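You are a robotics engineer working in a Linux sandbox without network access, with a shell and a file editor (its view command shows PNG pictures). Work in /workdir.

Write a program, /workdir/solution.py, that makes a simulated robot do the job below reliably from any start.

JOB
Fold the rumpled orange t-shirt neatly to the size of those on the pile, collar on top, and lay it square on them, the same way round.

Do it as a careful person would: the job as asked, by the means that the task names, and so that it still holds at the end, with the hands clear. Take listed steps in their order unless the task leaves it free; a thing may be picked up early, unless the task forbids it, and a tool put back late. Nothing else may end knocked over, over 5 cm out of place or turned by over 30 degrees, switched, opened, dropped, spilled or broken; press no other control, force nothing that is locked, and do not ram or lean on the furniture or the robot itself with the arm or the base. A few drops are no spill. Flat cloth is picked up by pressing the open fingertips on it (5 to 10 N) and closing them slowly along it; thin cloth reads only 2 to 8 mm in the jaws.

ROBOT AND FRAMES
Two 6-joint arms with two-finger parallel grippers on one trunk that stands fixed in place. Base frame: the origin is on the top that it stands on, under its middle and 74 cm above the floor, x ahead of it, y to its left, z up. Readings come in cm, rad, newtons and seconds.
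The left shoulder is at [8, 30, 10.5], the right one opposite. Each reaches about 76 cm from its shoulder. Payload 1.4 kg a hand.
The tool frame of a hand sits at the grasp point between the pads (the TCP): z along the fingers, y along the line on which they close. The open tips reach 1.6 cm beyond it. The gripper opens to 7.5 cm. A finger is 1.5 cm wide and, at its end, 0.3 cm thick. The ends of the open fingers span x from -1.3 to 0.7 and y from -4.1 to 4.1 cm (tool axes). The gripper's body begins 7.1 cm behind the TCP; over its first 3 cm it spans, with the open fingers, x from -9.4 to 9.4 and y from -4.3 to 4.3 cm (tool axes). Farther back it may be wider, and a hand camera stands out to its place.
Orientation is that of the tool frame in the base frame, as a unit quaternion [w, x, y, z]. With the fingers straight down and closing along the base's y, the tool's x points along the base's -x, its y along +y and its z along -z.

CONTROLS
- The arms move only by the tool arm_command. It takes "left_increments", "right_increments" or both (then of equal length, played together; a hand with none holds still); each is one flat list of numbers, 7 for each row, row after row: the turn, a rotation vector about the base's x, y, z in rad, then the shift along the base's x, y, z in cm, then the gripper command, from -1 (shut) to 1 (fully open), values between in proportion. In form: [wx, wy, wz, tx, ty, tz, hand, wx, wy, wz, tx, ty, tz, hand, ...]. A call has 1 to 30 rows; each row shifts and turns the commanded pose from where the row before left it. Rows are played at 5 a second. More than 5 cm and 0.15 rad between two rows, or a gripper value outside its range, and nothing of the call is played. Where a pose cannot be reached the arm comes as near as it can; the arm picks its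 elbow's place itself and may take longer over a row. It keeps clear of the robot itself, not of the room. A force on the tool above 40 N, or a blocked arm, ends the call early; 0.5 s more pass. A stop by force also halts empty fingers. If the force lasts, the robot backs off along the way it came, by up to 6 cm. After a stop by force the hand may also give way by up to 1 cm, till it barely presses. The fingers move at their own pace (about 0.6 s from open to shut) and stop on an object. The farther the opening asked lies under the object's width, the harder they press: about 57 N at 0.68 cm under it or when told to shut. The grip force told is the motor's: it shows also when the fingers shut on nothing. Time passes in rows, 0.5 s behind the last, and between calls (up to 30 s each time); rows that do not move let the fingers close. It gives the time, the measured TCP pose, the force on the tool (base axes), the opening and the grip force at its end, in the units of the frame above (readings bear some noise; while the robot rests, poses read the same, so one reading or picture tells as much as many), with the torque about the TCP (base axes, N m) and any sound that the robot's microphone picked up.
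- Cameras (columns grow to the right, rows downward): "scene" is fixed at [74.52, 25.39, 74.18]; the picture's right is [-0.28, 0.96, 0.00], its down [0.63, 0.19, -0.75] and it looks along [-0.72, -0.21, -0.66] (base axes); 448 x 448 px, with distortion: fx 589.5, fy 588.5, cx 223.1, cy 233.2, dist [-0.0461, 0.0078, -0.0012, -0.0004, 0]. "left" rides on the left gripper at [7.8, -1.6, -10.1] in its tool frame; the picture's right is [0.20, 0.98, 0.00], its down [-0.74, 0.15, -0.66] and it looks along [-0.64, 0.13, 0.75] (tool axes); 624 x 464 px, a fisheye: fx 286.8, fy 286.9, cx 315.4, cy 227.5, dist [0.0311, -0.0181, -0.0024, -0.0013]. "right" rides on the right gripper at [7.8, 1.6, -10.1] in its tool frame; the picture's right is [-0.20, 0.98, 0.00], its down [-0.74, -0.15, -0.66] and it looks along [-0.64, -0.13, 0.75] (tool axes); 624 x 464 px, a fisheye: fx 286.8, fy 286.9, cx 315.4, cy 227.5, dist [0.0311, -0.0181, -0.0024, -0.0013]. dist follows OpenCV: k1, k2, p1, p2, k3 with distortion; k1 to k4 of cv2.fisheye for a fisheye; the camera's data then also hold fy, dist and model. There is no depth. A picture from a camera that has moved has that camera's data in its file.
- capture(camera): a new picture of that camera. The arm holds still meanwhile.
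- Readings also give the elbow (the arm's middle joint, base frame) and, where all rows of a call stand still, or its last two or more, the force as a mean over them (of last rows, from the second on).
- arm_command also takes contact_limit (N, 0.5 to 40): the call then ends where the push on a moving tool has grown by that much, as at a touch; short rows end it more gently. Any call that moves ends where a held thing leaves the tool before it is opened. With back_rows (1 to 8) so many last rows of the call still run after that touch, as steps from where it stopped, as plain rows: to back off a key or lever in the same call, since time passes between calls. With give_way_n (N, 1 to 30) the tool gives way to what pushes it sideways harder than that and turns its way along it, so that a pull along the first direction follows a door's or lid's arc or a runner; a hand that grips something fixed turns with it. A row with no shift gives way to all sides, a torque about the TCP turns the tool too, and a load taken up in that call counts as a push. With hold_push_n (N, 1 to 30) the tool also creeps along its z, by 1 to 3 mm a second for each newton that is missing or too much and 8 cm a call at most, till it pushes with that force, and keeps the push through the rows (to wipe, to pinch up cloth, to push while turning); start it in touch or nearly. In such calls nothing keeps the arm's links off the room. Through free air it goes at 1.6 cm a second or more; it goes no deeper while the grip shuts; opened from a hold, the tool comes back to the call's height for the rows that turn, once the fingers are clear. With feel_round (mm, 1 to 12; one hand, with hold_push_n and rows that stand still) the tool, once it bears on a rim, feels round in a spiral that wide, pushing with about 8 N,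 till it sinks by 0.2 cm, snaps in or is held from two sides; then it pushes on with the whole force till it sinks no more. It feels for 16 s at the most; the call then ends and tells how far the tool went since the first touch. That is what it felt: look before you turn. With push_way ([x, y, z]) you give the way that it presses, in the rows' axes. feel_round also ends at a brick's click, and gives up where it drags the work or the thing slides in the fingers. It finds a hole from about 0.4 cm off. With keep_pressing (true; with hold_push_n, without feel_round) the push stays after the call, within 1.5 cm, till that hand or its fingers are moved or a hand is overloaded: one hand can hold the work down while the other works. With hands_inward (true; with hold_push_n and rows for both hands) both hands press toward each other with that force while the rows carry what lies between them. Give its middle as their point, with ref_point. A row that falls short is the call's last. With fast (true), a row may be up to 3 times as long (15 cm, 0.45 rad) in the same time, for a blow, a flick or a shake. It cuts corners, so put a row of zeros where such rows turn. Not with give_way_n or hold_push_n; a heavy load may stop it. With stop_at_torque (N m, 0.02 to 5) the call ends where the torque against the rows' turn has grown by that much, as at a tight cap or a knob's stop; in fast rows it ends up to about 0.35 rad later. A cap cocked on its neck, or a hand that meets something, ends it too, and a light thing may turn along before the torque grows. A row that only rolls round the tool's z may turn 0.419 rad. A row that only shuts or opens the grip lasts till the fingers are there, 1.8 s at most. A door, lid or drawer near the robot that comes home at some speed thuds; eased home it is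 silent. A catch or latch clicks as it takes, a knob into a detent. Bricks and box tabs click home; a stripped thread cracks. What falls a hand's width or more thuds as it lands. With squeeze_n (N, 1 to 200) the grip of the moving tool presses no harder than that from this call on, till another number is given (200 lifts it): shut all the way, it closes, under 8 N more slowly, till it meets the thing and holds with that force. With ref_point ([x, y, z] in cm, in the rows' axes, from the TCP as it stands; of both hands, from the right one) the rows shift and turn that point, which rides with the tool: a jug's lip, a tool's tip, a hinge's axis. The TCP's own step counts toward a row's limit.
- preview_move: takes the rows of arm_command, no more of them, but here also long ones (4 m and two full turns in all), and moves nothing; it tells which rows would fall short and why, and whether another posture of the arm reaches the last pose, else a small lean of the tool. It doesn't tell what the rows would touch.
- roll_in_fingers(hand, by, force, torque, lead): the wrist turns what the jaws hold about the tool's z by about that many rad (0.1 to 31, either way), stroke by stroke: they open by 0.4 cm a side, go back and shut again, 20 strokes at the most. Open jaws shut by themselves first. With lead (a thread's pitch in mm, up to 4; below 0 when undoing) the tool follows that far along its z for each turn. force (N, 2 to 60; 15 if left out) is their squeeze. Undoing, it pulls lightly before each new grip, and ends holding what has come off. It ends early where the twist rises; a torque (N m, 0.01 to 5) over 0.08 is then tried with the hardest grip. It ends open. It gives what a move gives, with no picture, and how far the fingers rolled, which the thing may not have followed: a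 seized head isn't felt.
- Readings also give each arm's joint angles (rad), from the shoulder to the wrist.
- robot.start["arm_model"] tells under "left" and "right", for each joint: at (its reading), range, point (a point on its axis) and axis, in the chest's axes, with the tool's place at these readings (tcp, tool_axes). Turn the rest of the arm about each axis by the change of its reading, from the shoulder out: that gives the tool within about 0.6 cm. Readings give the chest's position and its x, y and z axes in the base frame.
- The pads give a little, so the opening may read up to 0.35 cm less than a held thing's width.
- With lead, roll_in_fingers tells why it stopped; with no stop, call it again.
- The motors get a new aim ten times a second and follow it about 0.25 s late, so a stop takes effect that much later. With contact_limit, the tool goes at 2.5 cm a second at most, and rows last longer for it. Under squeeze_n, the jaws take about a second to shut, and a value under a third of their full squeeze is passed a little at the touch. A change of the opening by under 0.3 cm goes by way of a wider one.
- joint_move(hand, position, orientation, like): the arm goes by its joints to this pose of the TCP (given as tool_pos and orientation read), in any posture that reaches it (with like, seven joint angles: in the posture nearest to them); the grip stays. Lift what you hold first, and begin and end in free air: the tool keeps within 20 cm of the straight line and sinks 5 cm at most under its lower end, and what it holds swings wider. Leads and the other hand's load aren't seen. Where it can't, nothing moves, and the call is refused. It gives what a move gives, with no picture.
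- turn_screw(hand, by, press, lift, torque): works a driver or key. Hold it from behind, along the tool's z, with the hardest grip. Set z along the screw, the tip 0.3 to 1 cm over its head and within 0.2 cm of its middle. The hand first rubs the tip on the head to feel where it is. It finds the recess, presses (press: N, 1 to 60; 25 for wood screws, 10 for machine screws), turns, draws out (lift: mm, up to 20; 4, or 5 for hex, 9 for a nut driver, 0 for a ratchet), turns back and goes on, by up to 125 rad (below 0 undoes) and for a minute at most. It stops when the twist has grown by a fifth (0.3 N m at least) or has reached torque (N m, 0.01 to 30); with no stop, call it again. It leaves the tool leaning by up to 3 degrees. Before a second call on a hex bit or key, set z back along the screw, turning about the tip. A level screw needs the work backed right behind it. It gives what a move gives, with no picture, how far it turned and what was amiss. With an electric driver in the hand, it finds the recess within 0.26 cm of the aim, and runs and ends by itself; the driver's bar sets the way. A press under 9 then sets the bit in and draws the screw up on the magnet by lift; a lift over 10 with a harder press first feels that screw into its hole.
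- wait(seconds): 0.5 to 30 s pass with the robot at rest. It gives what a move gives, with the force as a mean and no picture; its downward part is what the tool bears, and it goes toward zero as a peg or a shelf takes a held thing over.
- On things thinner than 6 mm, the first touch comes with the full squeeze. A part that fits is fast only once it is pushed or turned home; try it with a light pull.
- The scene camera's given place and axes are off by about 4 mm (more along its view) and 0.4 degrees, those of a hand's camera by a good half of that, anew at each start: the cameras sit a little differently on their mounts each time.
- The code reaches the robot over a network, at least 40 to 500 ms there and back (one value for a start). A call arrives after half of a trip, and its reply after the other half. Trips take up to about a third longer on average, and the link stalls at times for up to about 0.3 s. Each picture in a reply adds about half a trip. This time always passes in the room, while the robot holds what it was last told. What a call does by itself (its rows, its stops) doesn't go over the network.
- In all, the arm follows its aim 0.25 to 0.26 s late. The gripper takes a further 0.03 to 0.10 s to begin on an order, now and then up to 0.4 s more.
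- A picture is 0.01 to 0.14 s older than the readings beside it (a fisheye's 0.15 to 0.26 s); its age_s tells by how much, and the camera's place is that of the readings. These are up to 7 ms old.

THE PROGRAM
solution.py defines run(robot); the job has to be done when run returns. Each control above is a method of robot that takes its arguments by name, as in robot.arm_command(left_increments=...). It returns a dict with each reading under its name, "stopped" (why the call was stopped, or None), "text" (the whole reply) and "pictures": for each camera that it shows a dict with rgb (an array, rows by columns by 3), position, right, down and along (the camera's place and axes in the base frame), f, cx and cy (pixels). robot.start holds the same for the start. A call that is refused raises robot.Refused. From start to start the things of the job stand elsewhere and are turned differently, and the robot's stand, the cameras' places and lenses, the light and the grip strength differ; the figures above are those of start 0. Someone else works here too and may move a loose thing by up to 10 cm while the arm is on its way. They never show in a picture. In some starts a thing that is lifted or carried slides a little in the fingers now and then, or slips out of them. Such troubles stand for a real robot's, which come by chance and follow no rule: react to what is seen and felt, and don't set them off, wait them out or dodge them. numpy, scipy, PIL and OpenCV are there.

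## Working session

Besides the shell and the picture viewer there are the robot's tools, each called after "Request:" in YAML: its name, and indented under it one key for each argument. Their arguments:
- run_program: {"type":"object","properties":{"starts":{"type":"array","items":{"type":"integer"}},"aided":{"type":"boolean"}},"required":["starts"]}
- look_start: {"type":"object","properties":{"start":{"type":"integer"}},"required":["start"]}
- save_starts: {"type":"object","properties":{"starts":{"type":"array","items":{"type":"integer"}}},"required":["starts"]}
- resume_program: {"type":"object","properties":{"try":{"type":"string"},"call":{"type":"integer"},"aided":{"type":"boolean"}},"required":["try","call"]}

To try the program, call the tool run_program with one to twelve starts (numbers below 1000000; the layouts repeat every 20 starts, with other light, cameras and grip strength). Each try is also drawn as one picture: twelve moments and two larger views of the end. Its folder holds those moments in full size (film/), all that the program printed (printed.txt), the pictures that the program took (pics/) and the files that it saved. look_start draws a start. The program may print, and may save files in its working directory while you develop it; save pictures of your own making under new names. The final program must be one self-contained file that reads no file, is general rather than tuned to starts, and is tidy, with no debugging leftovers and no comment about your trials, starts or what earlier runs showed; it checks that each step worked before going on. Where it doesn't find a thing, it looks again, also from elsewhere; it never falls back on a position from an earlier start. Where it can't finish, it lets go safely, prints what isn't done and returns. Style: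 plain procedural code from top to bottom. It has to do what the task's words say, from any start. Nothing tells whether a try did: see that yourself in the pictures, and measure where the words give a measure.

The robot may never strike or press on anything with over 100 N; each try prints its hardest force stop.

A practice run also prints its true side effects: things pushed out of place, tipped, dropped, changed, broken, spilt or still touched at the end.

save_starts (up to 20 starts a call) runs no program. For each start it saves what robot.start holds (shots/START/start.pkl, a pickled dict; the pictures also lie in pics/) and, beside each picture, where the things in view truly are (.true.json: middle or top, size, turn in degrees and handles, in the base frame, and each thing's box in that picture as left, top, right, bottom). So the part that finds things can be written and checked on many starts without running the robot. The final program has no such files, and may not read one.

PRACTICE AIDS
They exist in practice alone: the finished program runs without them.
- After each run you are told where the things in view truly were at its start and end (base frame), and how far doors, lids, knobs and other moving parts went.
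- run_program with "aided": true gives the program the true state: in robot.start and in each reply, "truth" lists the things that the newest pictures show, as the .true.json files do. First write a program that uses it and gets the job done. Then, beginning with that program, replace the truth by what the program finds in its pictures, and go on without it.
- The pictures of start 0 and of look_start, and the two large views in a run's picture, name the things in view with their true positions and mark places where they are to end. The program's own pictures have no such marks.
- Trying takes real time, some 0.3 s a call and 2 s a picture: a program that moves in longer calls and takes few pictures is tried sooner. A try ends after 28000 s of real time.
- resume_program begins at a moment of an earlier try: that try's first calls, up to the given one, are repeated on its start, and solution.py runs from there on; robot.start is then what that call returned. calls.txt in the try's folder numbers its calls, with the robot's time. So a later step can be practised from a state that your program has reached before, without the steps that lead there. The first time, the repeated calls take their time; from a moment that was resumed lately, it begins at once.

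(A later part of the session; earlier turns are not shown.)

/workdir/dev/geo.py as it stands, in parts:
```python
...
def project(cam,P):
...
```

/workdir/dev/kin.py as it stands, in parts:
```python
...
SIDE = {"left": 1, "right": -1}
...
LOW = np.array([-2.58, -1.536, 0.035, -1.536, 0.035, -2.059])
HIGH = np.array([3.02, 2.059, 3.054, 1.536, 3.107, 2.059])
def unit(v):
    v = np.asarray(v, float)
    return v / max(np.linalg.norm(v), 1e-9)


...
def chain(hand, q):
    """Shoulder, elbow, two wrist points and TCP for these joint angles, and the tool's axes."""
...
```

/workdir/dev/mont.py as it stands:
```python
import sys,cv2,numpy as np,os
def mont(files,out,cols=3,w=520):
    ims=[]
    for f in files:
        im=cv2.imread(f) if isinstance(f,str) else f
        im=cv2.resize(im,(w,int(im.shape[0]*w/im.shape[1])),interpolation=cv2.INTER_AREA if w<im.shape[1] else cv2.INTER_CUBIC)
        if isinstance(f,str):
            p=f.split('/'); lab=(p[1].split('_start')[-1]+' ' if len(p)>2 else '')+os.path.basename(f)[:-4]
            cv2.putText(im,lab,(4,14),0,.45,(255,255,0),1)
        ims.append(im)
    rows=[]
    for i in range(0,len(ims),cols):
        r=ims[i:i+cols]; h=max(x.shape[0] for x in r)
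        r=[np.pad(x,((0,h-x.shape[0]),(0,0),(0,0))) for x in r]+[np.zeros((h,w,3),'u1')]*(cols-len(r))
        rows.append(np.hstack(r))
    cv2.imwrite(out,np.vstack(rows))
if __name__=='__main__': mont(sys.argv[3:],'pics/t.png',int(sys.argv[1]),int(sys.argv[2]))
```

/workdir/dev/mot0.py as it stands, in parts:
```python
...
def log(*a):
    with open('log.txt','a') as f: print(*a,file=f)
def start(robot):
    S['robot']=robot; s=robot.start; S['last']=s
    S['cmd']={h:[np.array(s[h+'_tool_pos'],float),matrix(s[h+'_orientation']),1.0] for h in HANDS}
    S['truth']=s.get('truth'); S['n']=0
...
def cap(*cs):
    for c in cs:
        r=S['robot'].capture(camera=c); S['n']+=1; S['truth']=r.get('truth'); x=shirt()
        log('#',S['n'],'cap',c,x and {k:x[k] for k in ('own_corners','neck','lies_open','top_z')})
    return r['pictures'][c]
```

View /workdir/pics/t.png

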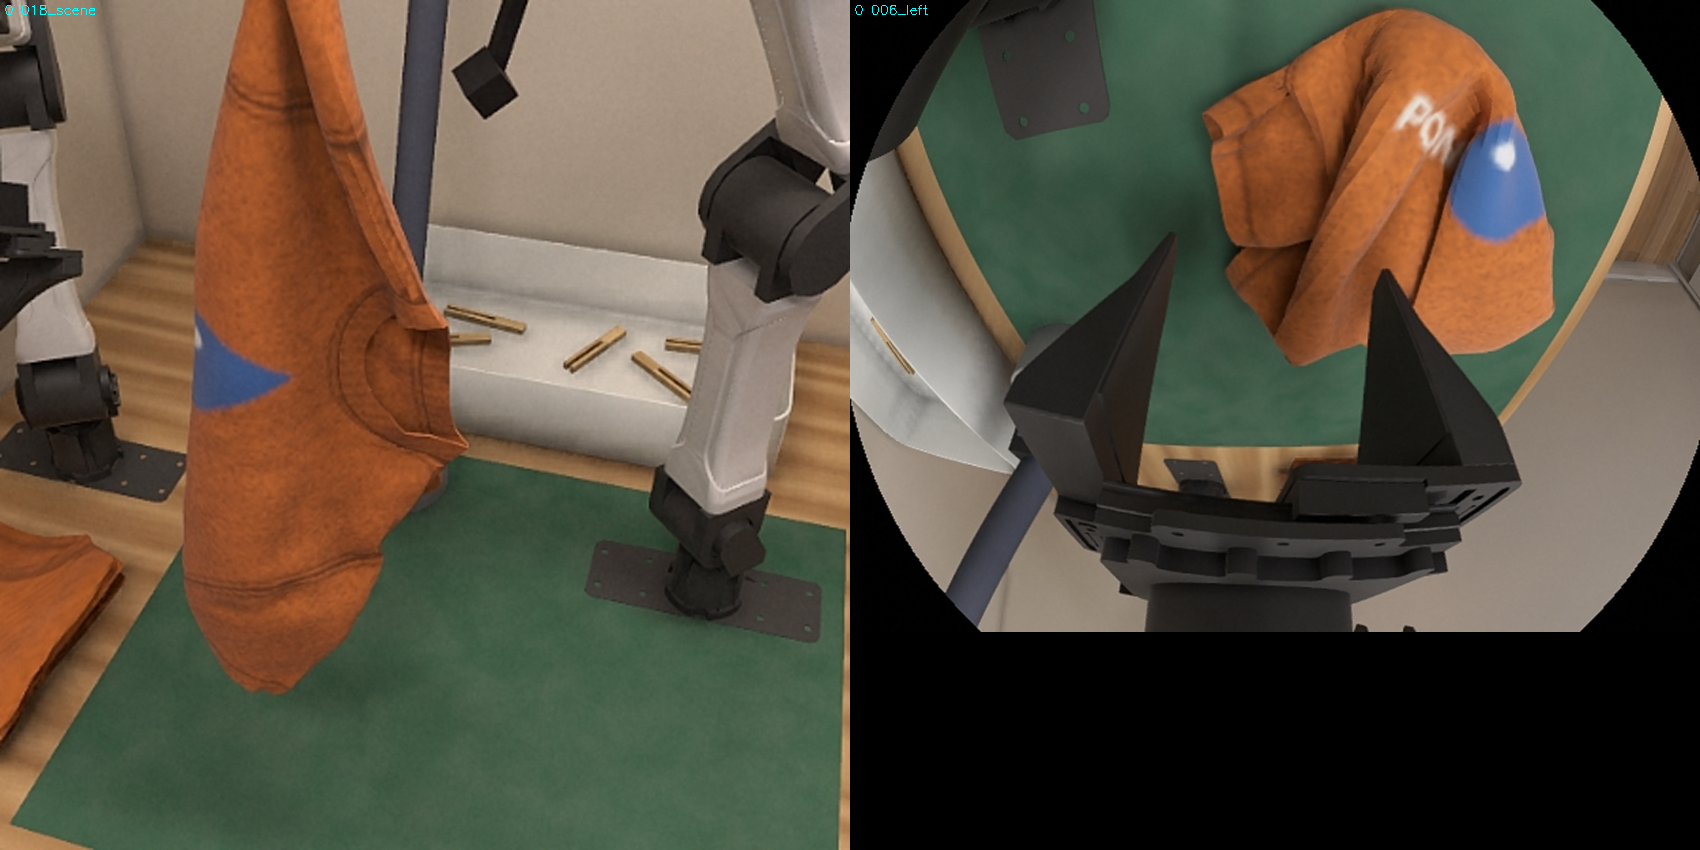

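View /workdir/runs/005_start0/film.png

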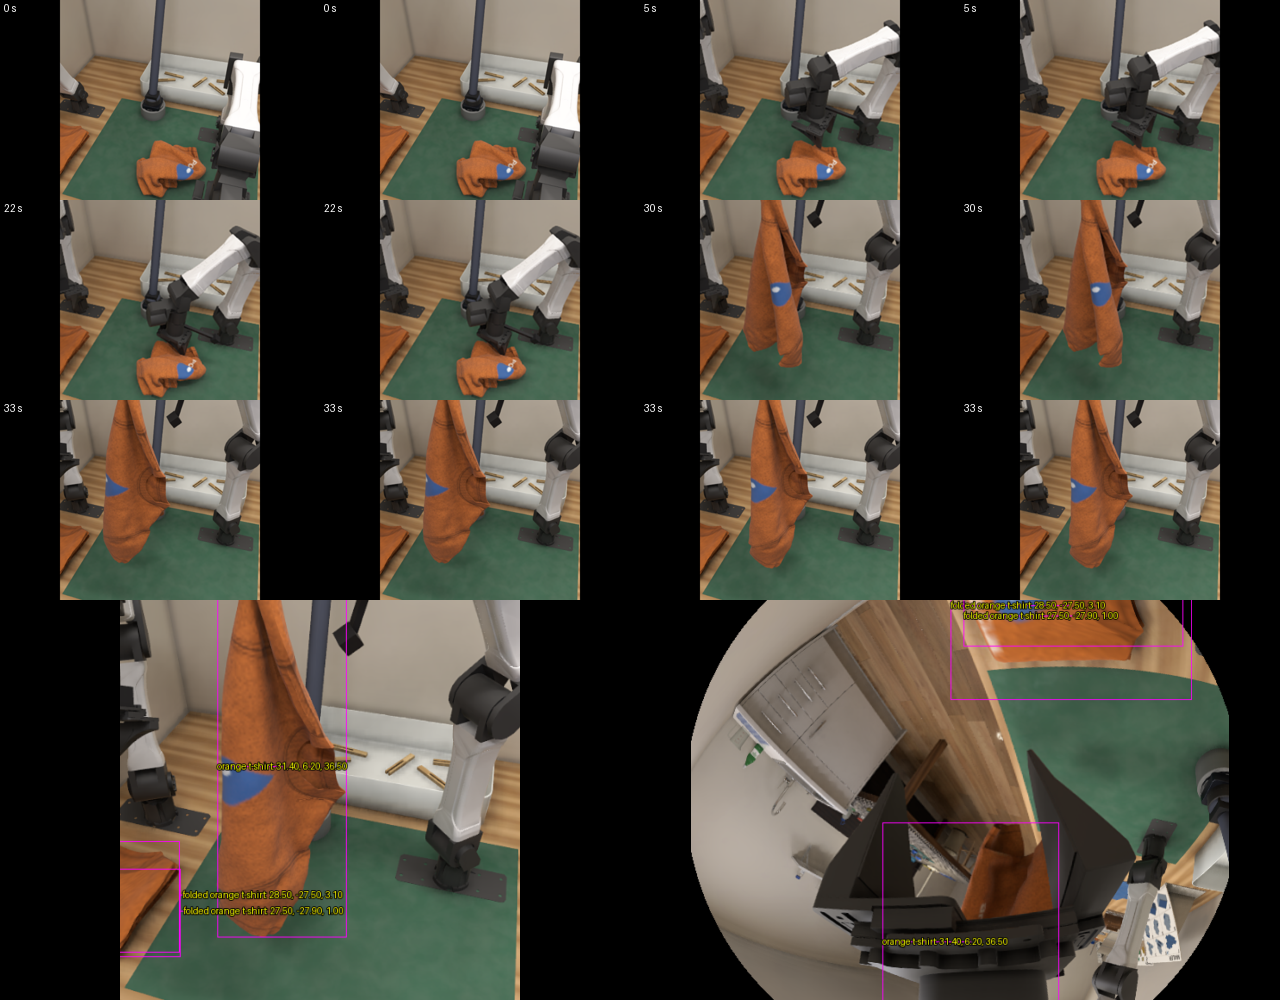

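```bash
cd /workdir; cat > dev/viewsearch.py <<'E'
import sys; sys.path.insert(0,'dev')
from kin import *
from geo import *
from scipy.optimize import differential_evolution
np.set_printoptions(precision=2,suppress=True,linewidth=200)
def handcam(h,p,R):
    s=SIDE[h]
    return dict(position=p+R@[7.8,-1.6*s,-10.1],right=R@[0.2*s,.98,0],down=R@[-.74,.15*s,-.66],along=R@[-.64,.13*s,.75],f=286.8,fy=286.9,cx=315.4,cy=227.5,dist=[0.0311,-0.0181,-0.0024,-0.0013],model='fisheye')
m=np.zeros((464,624),'u1'); cv2.circle(m,(315,228),300,1,-1)
cv2.fillPoly(m,[np.array([[315,172],[228,280],[228,315],[180,318],[180,464],[450,464],[450,318],[402,315],[402,280]])],0)
m[:4]=0
dist=ndi.distance_transform_edt(m)-ndi.distance_transform_edt(1-m)
def segd(p,a,b):
    t=np.clip((p-a)@(b-a)/((b-a)@(b-a)),0,1); return np.linalg.norm(p-a-t*(b-a))
def score(q,h,G,verbose=False):
    P,R=chain(h,q); c=handcam(h,P[-1],R); u,v=project(c,G)
    d=ndi.map_coordinates(dist,[v,u],order=1,cval=-50)
    vis=1/(1+np.exp(-np.clip(d,-50,50)/4))
    D=c['position']-G; r=np.linalg.norm(D,axis=1); res=(D[:,2]/r)/r*40
    pts=np.vstack([P[1:],c['position']])
    pen=np.maximum(0,14-np.hypot(pts[:,0],pts[:,1])).sum()+np.maximum(0,-34-pts[:,1]).sum()+np.maximum(0,14-pts[:,2]).sum()+np.maximum(0,-12-pts[:,0]).sum()
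    pen+=sum(max(0,11-segd(x,P[i],P[i+1])) for i in (0,1) for x in (c['position'],P[-1]))
    if verbose: print(h,q,'tcp',P[-1],'cam',c['position'],'vis',vis.mean().round(3),'res',res.mean().round(2),res.min().round(2),'elbow',P[1])
    return -(vis*np.sqrt(np.maximum(res,0))).mean()-2*vis.mean()+pen*.1
if __name__=='__main__':
  for h,(y0,y1) in (('left',(-24,42)),('right',(-24,42)),('left',(-5,45)),('right',(-30,20))):
    G=np.array([[x,y,0] for x in np.linspace(5,46,10) for y in np.linspace(y0,y1,13)])
    for seed in (0,1):
        r=differential_evolution(score,list(zip(np.maximum(LOW+.1,[-2,-1,.5,-2,0,-3]),HIGH-.1)),args=(h,G),seed=seed,maxiter=120,popsize=15,polish=False)
        score(r.x,h,G,True)
E
time python3 dev/viewsearch.py
```

```text
left [ 1.35 -0.8   1.53  1.44  1.62  1.48] tcp [ 5.74 14.77 37.23] cam [-4.09 20.29 43.42] vis 0.954 res 0.54 0.27 elbow [ 2.25 46.5  28.91]
left [ 1.31 -0.84  1.59  1.43  1.59  1.45] tcp [ 5.83 15.2  35.79] cam [-4.05 20.55 42.04] vis 0.952 res 0.54 0.27 elbow [ 1.39 46.97 28.2 ]
right [ 0.31 -0.44  1.13  1.39  0.94  1.59] tcp [ 18.81 -11.89  48.19] cam [  8.95 -14.71  55.95] vis 0.976 res 0.52 0.29 elbow [ -2.79 -32.79  34.4 ]
right [ 0.16 -0.59  1.19  1.43  0.82  1.54] tcp [ 14.56 -13.93  48.65] cam [  4.02 -16.73  55.47] vis 0.981 res 0.49 0.27 elbow [ -6.58 -32.    32.41]
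left [-1.12  0.49  1.51  1.43  0.76  1.19] tcp [33.83 53.06 14.36] cam [33.13 55.96 26.87] vis 0.986 res 0.55 0.21 elbow [12.3  42.86 33.85]
left [ 0.82 -0.86  1.55  1.43  1.62  1.59] tcp [12.65 17.68 37.99] cam [ 1.57 17.43 44.52] vis 0.956 res 0.63 0.38 elbow [-6.36 43.17 27.67]
right [ 0.26 -0.66  1.42  1.43  0.95  1.35] tcp [ 14.86 -14.03  41.88] cam [  4.48 -16.17  49.16] vis 0.983 res 0.6 0.36 elbow [ -7.77 -33.62  31.31]
right [ 2.28 -0.26  2.32  1.42  2.48 -1.03] tcp [  9.48 -10.43  16.74] cam [  7.17 -14.37  28.76] vis 0.918 res 0.79 0.33 elbow [  9.2  -33.72  35.98]
real	0m8.853s
user	0m8.795s
sys	0m0.088s
```

Request:
run_program:
  starts: [2,7,13,4]

```text
start 2: the program ran to its end; ended at 105 s after 56 calls; force stops 0; side effects: none; picture: runs/006_start2/film.png
truly, at the start (base frame, cm): orange t-shirt middle [20.2, 0.4, 2.4], its own corners (two of the hem, then the upper outer ends) [[19.0, 3.2, 0.1], [18.2, 0.8, 0.1], [23.3, -4.1, 0.1], [11.9, 0.6, 0.7]], the middle of its top edge [26.2, 1.4, 1.0], 23% lying open; folded orange t-shirt middle [28.5, -32.5, 3.1], turned 91.0 degrees; folded orange t-shirt middle [27.5, -32.9, 1.0], turned 89.0 degrees; cool pack middle [36.2, 45.5, 0.8], turned -179.0 degrees; test strip box middle [24.2, 45.7, 0.9], turned 178.0 degrees; blue mailer left inner wall middle [27.6, 56.5, 0.2], turned to 0.0 degrees (shut 90.0, open 0.0); pond sample flask middle [12.5, 45.5, 1.0], turned -178.0 degrees; blue mailer left wall top middle [27.6, 60.1, 0.2], turned to 0.0 degrees (shut 90.0, open 0.0); blue mailer left front ear middle [37.0, 64.8, 0.2], turned to -0.0 degrees (shut 90.0, open 0.0); blue mailer left outer wall middle [27.6, 63.8, 0.2], turned to 0.0 degrees (shut 90.0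, open 0.0)
truly, at the end (base frame, cm): orange t-shirt middle [20.2, 0.4, 2.4], its own corners (two of the hem, then the upper outer ends) [[19.0, 3.2, 0.1], [18.2, 0.8, 0.1], [23.3, -4.1, 0.1], [11.9, 0.6, 0.7]], the middle of its top edge [26.2, 1.4, 1.0], 23% lying open; cool pack middle [36.2, 45.5, 0.8], turned -179.0 degrees; folded orange t-shirt middle [28.5, -32.5, 3.1], turned 91.0 degrees; test strip box middle [24.2, 45.7, 0.9], turned 178.0 degrees; folded orange t-shirt middle [27.5, -32.9, 1.0], turned 89.0 degrees; blue mailer left inner wall middle [27.6, 56.5, 0.2], turned to 0.0 degrees (shut 90.0, open 0.0); pond sample flask middle [12.5, 45.5, 1.0], turned -178.0 degrees; blue mailer left wall top middle [27.6, 60.1, 0.2], turned to 0.0 degrees (shut 90.0, open 0.0); blue mailer left outer wall middle [27.6, 63.8, 0.2], turned to 0.0 degrees (shut 90.0, open 0.0); blue mailer left front ear middle [37.0, 64.8, 0.2], turned to -0.0 degrees (shut 90.0, open 0.0); blue mailer left back ear middle [18.3, 64.8, 0.2], turned to 0.0 degrees (shut 90.0, open 0.0)
truly, parts that move: blue mailer left inner wall turns from 90 (shut) to 0 (open) degrees: 0 at the start, 0 to 0 on the way, 0 at the end; blue mailer left wall top turns from 90 (shut) to 0 (open) degrees: 0 at the start, 0 to 0 on the way, 0 at the end; blue mailer left front ear turns from 90 (shut) to 0 (open) degrees: -0 at the start, -0 to -0 on the way, -0 at the end; blue mailer left outer wall turns from 90 (shut) to 0 (open) degrees: 0 at the start, 0 to 0 on the way, 0 at the end; blue mailer left back ear turns from 90 (shut) to 0 (open) degrees: 0 at the start, 0 to 0 on the way, 0 at the end; blue mailer left lid wing turns from 90 (shut) to 0 (open) degrees: 0 at the start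, 0 to 0 on the way, 0 at the end

start 7: the program ran to its end; ended at 112 s after 56 calls; force stops 0; side effects: none; picture: runs/006_start7/film.png
truly, at the start (base frame, cm): orange t-shirt middle [27.7, 9.4, 2.4], its own corners (two of the hem, then the upper outer ends) [[28.2, 12.4, 0.1], [26.2, 10.8, 0.1], [27.9, 3.9, 0.1], [20.9, 14.1, 0.7]], the middle of its top edge [33.2, 6.9, 1.0], 23% lying open; folded orange t-shirt middle [28.5, -27.5, 3.1], turned 91.0 degrees; folded orange t-shirt middle [27.5, -27.9, 1.0], turned 89.0 degrees; cool pack middle [36.2, 50.5, 0.8], turned -179.0 degrees; test strip box middle [24.2, 50.7, 0.9], turned 178.0 degrees; blue mailer left inner wall middle [27.6, 61.5, 0.2], turned to 0.0 degrees (shut 90.0, open 0.0); blue mailer left wall top middle [27.6, 65.1, 0.2], turned to 0.0 degrees (shut 90.0, open 0.0); blue mailer left front ear middle [37.0, 69.8, 0.2], turned to -0.0 degrees (shut 90.0, open 0.0); blue mailer left outer wall middle [27.6, 68.8, 0.2], turned to 0.0 degrees (shut 90.0, open 0.0)
truly, at the end (base frame, cm): orange t-shirt middle [27.7, 9.4, 2.4], its own corners (two of the hem, then the upper outer ends) [[28.2, 12.4, 0.1], [26.2, 10.8, 0.1], [27.9, 3.9, 0.1], [20.9, 14.1, 0.7]], the middle of its top edge [33.2, 6.9, 1.0], 23% lying open; folded orange t-shirt middle [28.5, -27.5, 3.1], turned 91.0 degrees; folded orange t-shirt middle [27.5, -27.9, 1.0], turned 89.0 degrees; cool pack middle [36.2, 50.5, 0.8], turned -179.0 degrees; test strip box middle [24.2, 50.7, 0.9], turned 178.0 degrees; blue mailer left inner wall middle [27.6, 61.5, 0.2], turned to 0.0 degrees (shut 90.0, open 0.0); blue mailer left wall top middle [27.6, 65.1, 0.2], turned to 0.0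 degrees (shut 90.0, open 0.0); blue mailer left outer wall middle [27.6, 68.8, 0.2], turned to 0.0 degrees (shut 90.0, open 0.0); blue mailer left front ear middle [37.0, 69.8, 0.2], turned to -0.0 degrees (shut 90.0, open 0.0)
truly, parts that move: blue mailer left inner wall turns from 90 (shut) to 0 (open) degrees: 0 at the start, 0 to 0 on the way, 0 at the end; blue mailer left wall top turns from 90 (shut) to 0 (open) degrees: 0 at the start, 0 to 0 on the way, 0 at the end; blue mailer left front ear turns from 90 (shut) to 0 (open) degrees: -0 at the start, -0 to -0 on the way, -0 at the end; blue mailer left outer wall turns from 90 (shut) to 0 (open) degrees: 0 at the start, 0 to 0 on the way, 0 at the end; blue mailer left back ear turns from 90 (shut) to 0 (open) degrees: 0 at the start, 0 to 0 on the way, 0 at the end

start 13: the program ran to its end; ended at 123 s after 56 calls; force stops 0; side effects: none; picture: runs/006_start13/film.png
truly, at the start (base frame, cm): orange t-shirt middle [15.3, 7.5, 2.4], its own corners (two of the hem, then the upper outer ends) [[14.1, 10.4, 0.1], [13.2, 8.0, 0.1], [18.2, 3.0, 0.1], [7.0, 8.0, 0.7]], the middle of its top edge [21.3, 8.3, 1.0], 23% lying open; folded orange t-shirt middle [28.5, -27.5, 3.1], turned 91.0 degrees; folded orange t-shirt middle [27.5, -27.9, 1.0], turned 89.0 degrees; cool pack middle [36.2, 50.5, 0.8], turned -179.0 degrees; test strip box middle [24.2, 50.7, 0.9], turned 178.0 degrees; blue mailer left inner wall middle [27.6, 61.5, 0.2], turned to 0.0 degrees (shut 90.0, open 0.0); blue mailer left wall top middle [27.6, 65.1, 0.2], turned to 0.0 degrees (shut 90.0, open 0.0); blue mailer left front ear middle [37.0, 69.8, 0.2], turned to -0.0 degrees (shut 90.0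, open 0.0); blue mailer left outer wall middle [27.6, 68.8, 0.2], turned to 0.0 degrees (shut 90.0, open 0.0)
truly, at the end (base frame, cm): orange t-shirt middle [15.3, 7.5, 2.4], its own corners (two of the hem, then the upper outer ends) [[14.1, 10.4, 0.1], [13.2, 8.0, 0.1], [18.2, 3.0, 0.1], [7.0, 8.0, 0.7]], the middle of its top edge [21.3, 8.3, 1.0], 23% lying open; folded orange t-shirt middle [28.5, -27.5, 3.1], turned 91.0 degrees; folded orange t-shirt middle [27.5, -27.9, 1.0], turned 89.0 degrees; cool pack middle [36.2, 50.5, 0.8], turned -179.0 degrees; test strip box middle [24.2, 50.7, 0.9], turned 178.0 degrees; blue mailer left inner wall middle [27.6, 61.5, 0.2], turned to 0.0 degrees (shut 90.0, open 0.0); blue mailer left wall top middle [27.6, 65.1, 0.2], turned to 0.0 degrees (shut 90.0, open 0.0); blue mailer left outer wall middle [27.6, 68.8, 0.2], turned to 0.0 degrees (shut 90.0, open 0.0); blue mailer left front ear middle [37.0, 69.8, 0.2], turned to -0.0 degrees (shut 90.0, open 0.0)
truly, parts that move: blue mailer left inner wall turns from 90 (shut) to 0 (open) degrees: 0 at the start, 0 to 0 on the way, 0 at the end; blue mailer left wall top turns from 90 (shut) to 0 (open) degrees: 0 at the start, 0 to 0 on the way, 0 at the end; blue mailer left front ear turns from 90 (shut) to 0 (open) degrees: -0 at the start, -0 to -0 on the way, -0 at the end; blue mailer left outer wall turns from 90 (shut) to 0 (open) degrees: 0 at the start, 0 to 0 on the way, 0 at the end; blue mailer left back ear turns from 90 (shut) to 0 (open) degrees: 0 at the start, 0 to 0 on the way, 0 at the end

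start 4: the program ran to its end; ended at 120 s after 56 calls; force stops 0; side effects: none; picture: runs/006_start4/film.png
truly, at the start (base frame, cm): orange t-shirt middle [22.2, 9.4, 2.4], its own corners (two of the hem, then the upper outer ends) [[21.9, 12.4, 0.1], [20.4, 10.4, 0.1], [23.8, 4.2, 0.1], [14.4, 12.1, 0.7]], the middle of its top edge [28.2, 8.5, 1.0], 23% lying open; folded orange t-shirt middle [28.5, -27.5, 3.1], turned 91.0 degrees; folded orange t-shirt middle [27.5, -27.9, 1.0], turned 89.0 degrees; cool pack middle [36.2, 50.5, 0.8], turned -179.0 degrees; test strip box middle [24.2, 50.7, 0.9], turned 178.0 degrees; blue mailer left inner wall middle [27.6, 61.5, 0.2], turned to 0.0 degrees (shut 90.0, open 0.0); blue mailer left wall top middle [27.6, 65.1, 0.2], turned to 0.0 degrees (shut 90.0, open 0.0); blue mailer left front ear middle [37.0, 69.8, 0.2], turned to -0.0 degrees (shut 90.0, open 0.0); blue mailer left outer wall middle [27.6, 68.8, 0.2], turned to 0.0 degrees (shut 90.0, open 0.0)
truly, at the end (base frame, cm): orange t-shirt middle [22.2, 9.4, 2.4], its own corners (two of the hem, then the upper outer ends) [[21.9, 12.4, 0.1], [20.4, 10.4, 0.1], [23.8, 4.2, 0.1], [14.4, 12.1, 0.7]], the middle of its top edge [28.2, 8.5, 1.0], 23% lying open; folded orange t-shirt middle [28.5, -27.5, 3.1], turned 91.0 degrees; folded orange t-shirt middle [27.5, -27.9, 1.0], turned 89.0 degrees; cool pack middle [36.2, 50.5, 0.8], turned -179.0 degrees; test strip box middle [24.2, 50.7, 0.9], turned 178.0 degrees; blue mailer left inner wall middle [27.6, 61.5, 0.2], turned to 0.0 degrees (shut 90.0, open 0.0); blue mailer left wall top middle [27.6, 65.1, 0.2], turned to 0.0 degrees (shut 90.0, open 0.0); blue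 mailer left outer wall middle [27.6, 68.8, 0.2], turned to 0.0 degrees (shut 90.0, open 0.0); blue mailer left front ear middle [37.0, 69.8, 0.2], turned to -0.0 degrees (shut 90.0, open 0.0); blue mailer left back ear middle [18.3, 69.8, 0.2], turned to 0.0 degrees (shut 90.0, open 0.0)
truly, parts that move: blue mailer left inner wall turns from 90 (shut) to 0 (open) degrees: 0 at the start, 0 to 0 on the way, 0 at the end; blue mailer left wall top turns from 90 (shut) to 0 (open) degrees: 0 at the start, 0 to 0 on the way, 0 at the end; blue mailer left front ear turns from 90 (shut) to 0 (open) degrees: -0 at the start, -0 to -0 on the way, -0 at the end; blue mailer left outer wall turns from 90 (shut) to 0 (open) degrees: 0 at the start, 0 to 0 on the way, 0 at the end; blue mailer left back ear turns from 90 (shut) to 0 (open) degrees: 0 at the start, 0 to 0 on the way, 0 at the end
```

```bash
cd /workdir; tail -3 /tmp/load.txt; R=$(ls -d runs/* | tail -1); ls -la $R; grep -v cap $R/log.txt | cut -c1-200 | head -60; python3 dev/mont.py 7 270 $(ls $R/pics/*.png | tail -n +4)
```

```text
0.13 0.11 0.05 2/136 1317
0.11 0.11 0.05 1/136 1319
0.09 0.11 0.05 2/136 1321
total 25532
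drwxr-xr-x  4 agent agent     4096 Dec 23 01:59 .
drwxr-xr-x 10 agent agent     4096 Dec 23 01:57 ..
-rw-r--r--  1 agent agent 25061357 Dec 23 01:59 cal.pkl
-rw-r--r--  1 agent agent     1103 Jan  1  1970 calls.txt
drwxr-xr-x  2 agent agent     4096 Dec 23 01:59 film
-rw-r--r--  1 agent agent  1042615 Jan  1  1970 film.png
-rw-r--r--  1 agent agent     6308 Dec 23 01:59 log.txt
drwxr-xr-x  2 agent agent     4096 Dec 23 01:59 pics
-rw-r--r--  1 agent agent        0 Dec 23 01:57 printed.txt
-rw-r--r--  1 agent agent     7662 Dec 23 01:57 solution.py
# 1 t 4.0 real 3.3 rows 17 None {} []
     left [13.82 16.38 37.12] err [ 0.23 -0.02  0.26] [ 0.1 -0.4  0. ] F [0.3, -1.9, 1.8] gap 0.0 38.4
# 3 t 7.1 real 2.5 rows 10 None {} []
     left [ 5.99 14.34 35.4 ] err [ 0.13 -0.14  0.13] [-0.6  0.1  0.6] F [-0.6, 1.2, 2.6] gap 0.0 38.2
# 5 t 9.7 real 2.1 rows 8 None {} []
     left [14.98 13.99 41.77] err [-0.06  0.08 -0.17] [ 0.2 -0.1  0.2] F [-0.6, -1.9, -2.8] gap 0.0 38.2
# 7 t 14.8 real 4.6 rows 21 None {} []
     left [25. 15. 12.] err [-0.01 -0.2   0.35] [-1.  -0.4  0.5] F [0.2, 0.3, 0.9] gap 0.0 38.4
# 10 t 19.1 real 3.4 rows 15 None {} []
     left [25. 15. 12.] err [ 0.2  -0.01 -0.08] [0.1 0.3 1. ] F [0.6, -0.6, 0.7] gap 0.0 38.2
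# 12 t 25.7 real 4.9 rows 28 None {} []
     left [25. 15. 12.] err [-0.11 -0.02 -0.08] [ 0.1  0.1 -0.6] F [3.5, -1.6, 1.5] gap 0.0 38.6
# 14 t 31.1 real 3.7 rows 22 None {} []
     left [40. 25. 11.] err [-0.35 -0.06  0.13] [-0.1 -0.3  0.1] F [-4.1, 0.8, -0.9] gap 0.0 38.9
# 16 t 34.5 real 2.4 rows 12 None {} []
     left [40.  0. 11.] err [ 0.08 -0.02  0.28] [-0.7 -0.3 -0.3] F [-4.7, 4.7, -2.7] gap 0.0 38.7
# 19 t 38.2 real 2.5 rows 12 None {} []
     left [20. -8. 11.] err [ 0.1   0.07 -0.5 ] [ 0.7  0.3 -0.1] F [2.2, -4.4, 1.0] gap 0.0 38.5
# 21 t 42.0 real 3.1 rows 14 None {} []
     left [ 30. -10.  11.] err [-0.07  0.08 -0.44] [0.5 0.3 0.1] F [1.0, -3.2, 1.3] gap 0.0 38.9
# 23 t 46.6 real 3.4 rows 18 None {} []
     left [35. 32.  8.] err [-0.    0.02  0.04] [ 0.1 -0.3 -0.3] F [-3.1, -1.0, -2.1] gap 0.0 39.1
# 25 t 51.4 real 3.8 rows 19 None {} []
     left [35. 32.  8.] err [ 0.05 -0.1  -0.14] [ 0.1  0.6 -0.5] F [4.2, -0.5, 0.6] gap 0.0 37.7
# 27 t 56.2 real 3.7 rows 19 None {} []
     left [35. 32.  8.] err [-0.19  0.16  0.03] [ 0.1 -0.2  0.6] F [-2.7, -0.4, -0.6] gap 0.0 38.5
# 29 t 60.8 real 3.5 rows 18 None {} []
     right [ 14.98 -13.99  41.77] err [ 0.04  0.01 -0.04] [-0.4 -0.2 -0.2] F [1.4, -1.7, 0.9] gap 0.0 36.2
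# 31 t 62.8 real 1.5 rows 5 None {} []
     right [ 18.77 -11.88  48.29] err [-0.04 -0.15 -0.54] [-0.7  0.6 -0.3] F [-0.4, -0.9, -3.9] gap 0.0 36.2
# 33 t 65.4 real 2.0 rows 8 stopped in row 7 (right hand): the arm was blocked (forearm on something outside); the commanded pose is now the measured one {} ['the right forearm leant on something, up 
     right [ 17.24 -12.71  33.95] err [ 2.2  -0.45  2.02] [ 4.1  0.5 -5.4] F [1.5, -1.8, 1.8] gap 0.0 36.2
clock: 65.4
left_tool_pos: [34.84, 32.18, 8.05]
left_orientation: [0.003, -0.041, 0.999, 0.001]
left_ft_force: [0.4, 0.4, 0.5]
left_ft_torque: [-0.01, 0.01, -0.02]
left_finger_gap: 0.0
left_grip_force: 38.2
left_joint angles: [-0.075, 0.241, 0.0, 1.73, 1.164, 1.573, 0.007]
left_elbow: [14.31, 30.6, 36.1]
right_tool_pos: [19.44, -13.16, 35.97]
right_orientation: [0.154, 0.404, 0.827, 0.36]
right_ft_force: [1.5, -1.8, 1.8]
right_ft_torque: [0.01, 0.03, 0.07]
right_finger_gap: 0.0
right_grip_force: 36.2
right_joint angles: [0.667, -0.564, 0.0, 1.482, 1.419, 1.538, 1.59]
right_elbow: [-3.49, -37.51, 32.8]
right joints allow a turn about the tool's z of: [0.349, -4.189]
the right forearm leant on something, up to 48 N
chest position: [0.01, -0.01, 10.49]
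chest axes: [[1.0, 0.0001, 0.0], [-0.0001, 1.0, 0.0], [0.0, 0.0, 1.0]]
hardest press of base, trunk or arm so far: 47 N
stops so far: 1
stopped in row 7 (right hand): the arm was blocked (forearm on something outside); the commanded pose is now the measured one
# 35 t 70.6 real 3.8 rows 21 None {} ['hardest press of base, trunk or arm so far: 47 N', 'stops so far: 1']
     right [ 25. -12.  12.] err [ 0.01 -0.1   0.45] [ 1.  -0.9 -0.9] F [0.0, -0.2, 1.3] gap 0.0 35.8
# 38 t 74.9 real 2.8 rows 15 None {} ['hardest press of base, trunk or arm so far: 47 N', 'stops so far: 1']
     right [ 25. -12.  12.] err [ 0.29  0.06 -0.17] [ 0.2  0.3 -0.9] F [1.9, 2.2, 1.1] gap 0.0 36.1
```

View /workdir/pics/t.png

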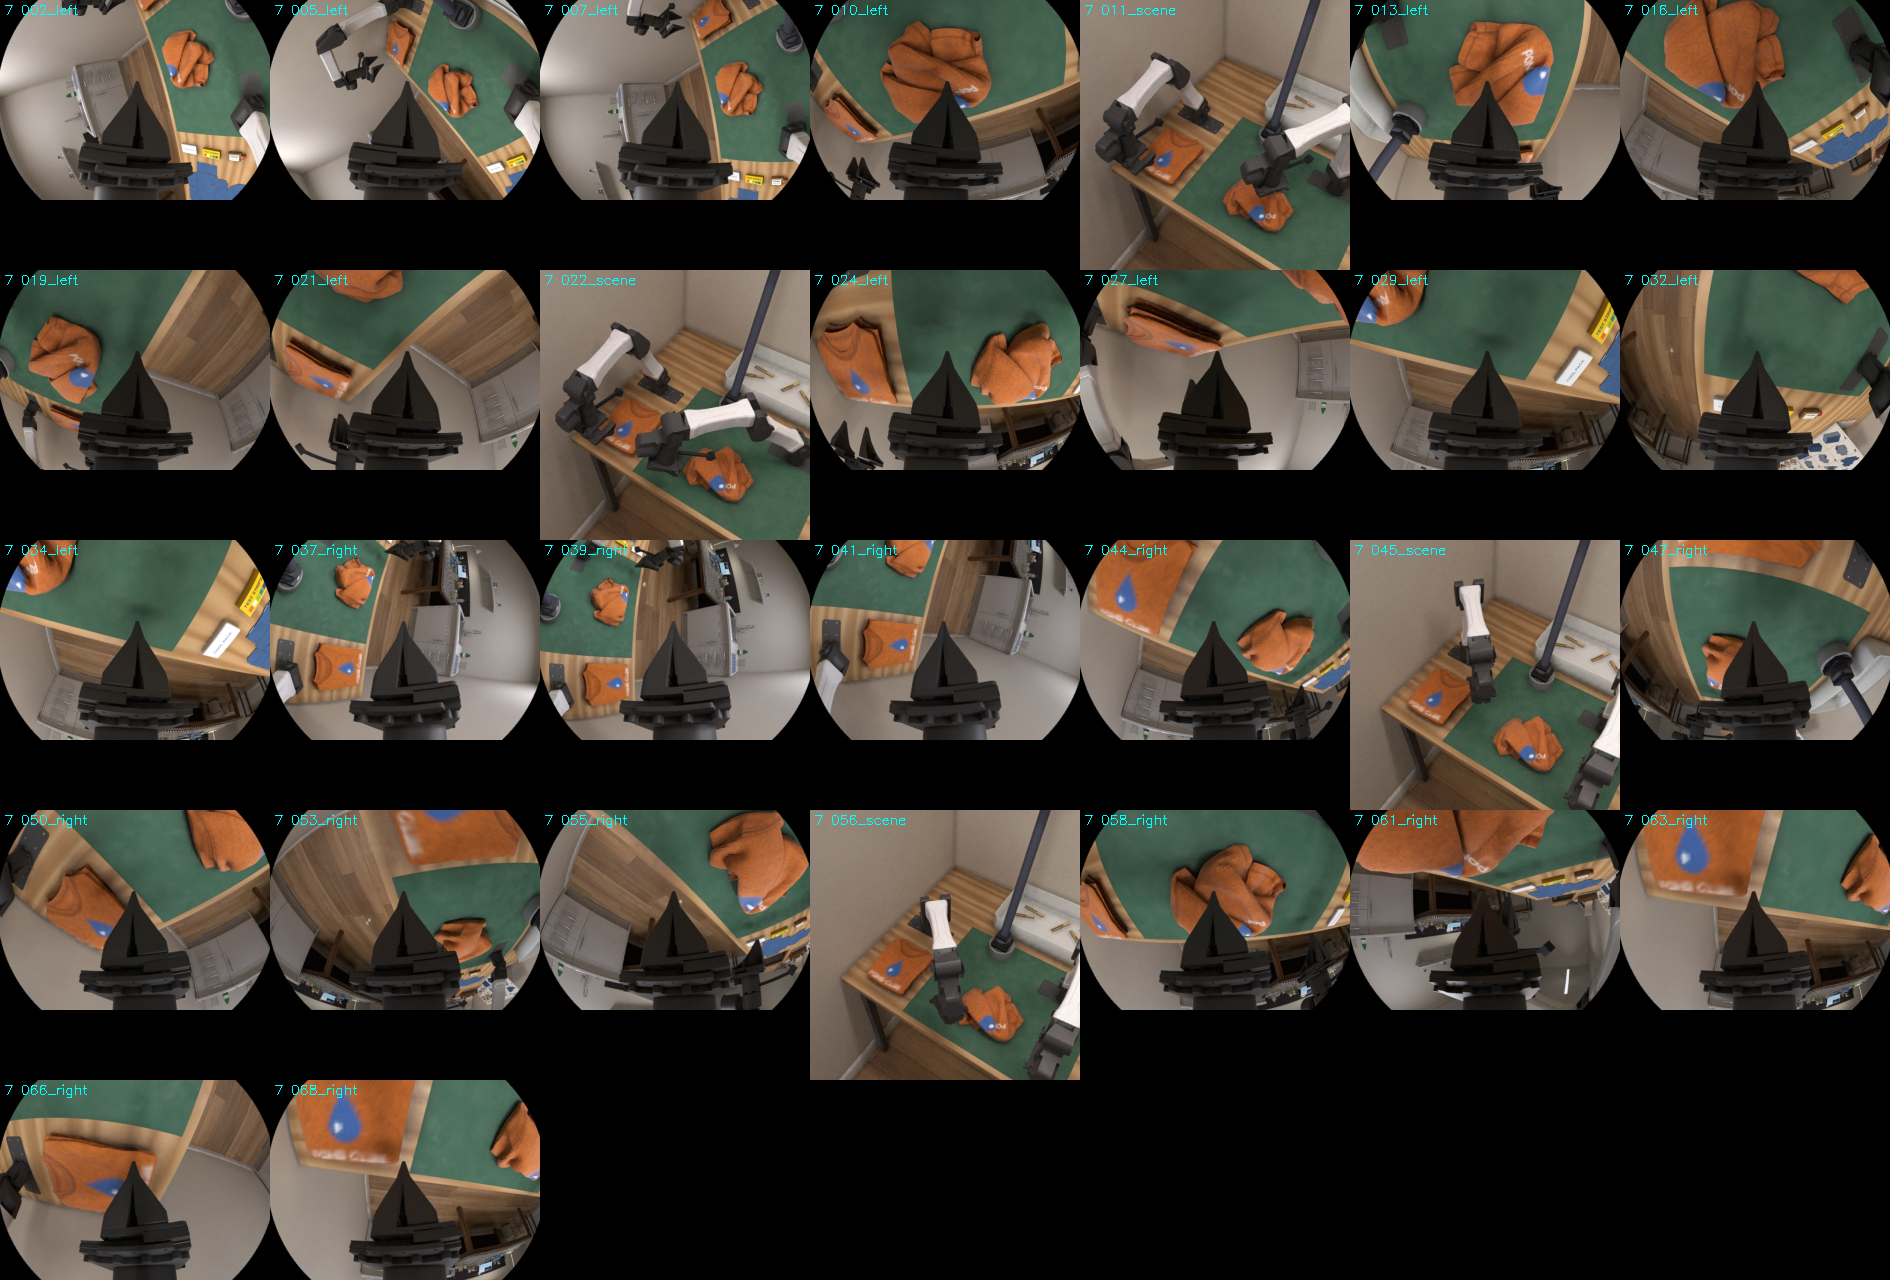

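```bash
cd /workdir; grep -h "stopped in" runs/006_start{2,13,4}/log.txt | cut -c1-150; cat > dev/cal1.py <<'E'
import sys; sys.path.insert(0,'dev')
from kin import *
from geo import *
np.set_printoptions(precision=2,suppress=True,linewidth=200)
def rays(cam,uv):
    K=np.array([[cam['f'],0,cam['cx']],[0,cam['fy'],cam['cy']],[0,0,1]]); uv=np.asarray(uv,float).reshape(-1,1,2)
    n=(cv2.fisheye.undistortPoints if cam['model']=='fisheye' else cv2.undistortPoints)(uv,K,np.array(cam['dist'],float))[:,0]
    d=np.c_[n,np.ones(len(n))]@np.array([cam['right'],cam['down'],cam['along']]); return d/np.linalg.norm(d,axis=1)[:,None]
def edges(cam):
    im=cv2.GaussianBlur(cam['rgb'].astype('f4'),(0,0),0.8)+4
    r,g,b=im[...,0],im[...,1],im[...,2]
    a=np.log(g/r); green=(a>0.15)&(g>b*1.02)&(g>25)
    green=cv2.morphologyEx(green.astype('u1'),cv2.MORPH_OPEN,np.ones((3,3)))
    wood=(a<-0.08)&(a>-0.5)&(np.log(g/b)>0.12)&(g>60)
    cs,_=cv2.findContours(green,cv2.RETR_EXTERNAL,cv2.CHAIN_APPROX_NONE); out=[]
    for c in cs:
        if len(c)<100: continue
        c=c[:,0].astype(float); t=np.roll(c,-4,0)-np.roll(c,4,0); t/=np.linalg.norm(t,axis=1)[:,None]+1e-9; n=np.c_[-t[:,1],t[:,0]]
        s=np.arange(-3,4.1,.5); P=c[:,None]+n[:,None]*s[None,:,None]
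        R=ndi.map_coordinates(r,[P[...,1],P[...,0]],order=1); W=ndi.map_coordinates(wood.astype('f4'),[P[:,-2,1],P[:,-2,0]],order=0)
        lo=R[:,0];hi=R[:,-3:].max(1); f=np.clip((R-lo[:,None])/(hi-lo+1e-6)[:,None],0,1)
        off=s[-1]+.25-f.sum(1)*.5
        ok=(W>0)&(hi-lo>25)
        if cam['model']=='fisheye': ok&=np.hypot(c[:,0]-cam['cx'],c[:,1]-cam['cy'])<300
        out.append((c+n*off[:,None])[ok][::3])
    return np.vstack(out) if out else np.zeros((0,2))
def resid(o,d,rect,z=0,which=None):
    out=[]
    for k,val in enumerate(rect):
        ax=k//2; e=np.zeros(3); e[1-ax]=1; p=np.zeros(3); p[ax]=val; p[2]=z
        out.append(d@unit(np.cross(p-o,e)))
    out=np.array(out).T
    if which is None: which=abs(out).argmin(1)
    return out[np.arange(len(d)),which],which
if __name__=='__main__':
    A=[]
    for i in range(20):
        c=pickle.load(open(f'shots/{i}/start.pkl','rb'))['pictures']['scene']
        t=json.load(open(f'shots/{i}/pics/000_scene.true.json'))['things']; sh=[x for x in t if x['name'].startswith('folded')][0]['centre'][1]+27.5
        d=rays(c,edges(c)); P=c['position']+d*(-c['position'][2]/d[:,2])[:,None]; P[:,1]-=sh
        row=[]
        for k,v in enumerate((-5,43,-17,42)):
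            s=abs(P[:,k//2]-v)<3; row.append(np.median(P[s,k//2]) if s.sum()>15 else np.nan)
        A.append(row)
    A=np.array(A); print(A.T); print(np.nanmean(A,0),np.nanstd(A,0))
E
python3 dev/cal1.py
```

```text
# 33 t 71.4 real 1.4 rows 8 stopped in row 7 (right hand): the arm was blocked (forearm on something outside); the commanded pose is now the measured 
# 33 t 70.0 real 1.7 rows 8 stopped in row 8 (right hand): the arm was blocked (forearm on something outside); the commanded pose is now the measured 
[[ -5.44  -5.16  -4.45  -5.27  -4.48  -4.71  -4.8   -5.19  -5.11  -5.19  -4.38  -3.84  -5.4   -5.06  -4.39  -6.    -5.71  -5.19  -4.6   -5.18]
 [ 42.78  42.64  43.83    nan  44.    43.93  42.77  42.8   42.5   42.16  43.76    nan  42.8   43.12  44.42  42.16  42.24    nan  43.26  43.04]
 [-15.57 -15.85 -17.29 -15.3  -17.22 -18.34 -16.16 -15.6  -16.17 -15.23 -15.84 -16.03 -16.11 -16.47 -15.88    nan -15.58 -15.87 -15.68 -17.45]
 [ 42.51    nan  41.12  42.49  41.68  41.04    nan    nan  41.67    nan  41.94    nan    nan    nan  42.51  41.96  42.28    nan    nan  41.02]]
[ -4.98  43.07 -16.19  41.84] [0.5  0.67 0.8  0.56]
```

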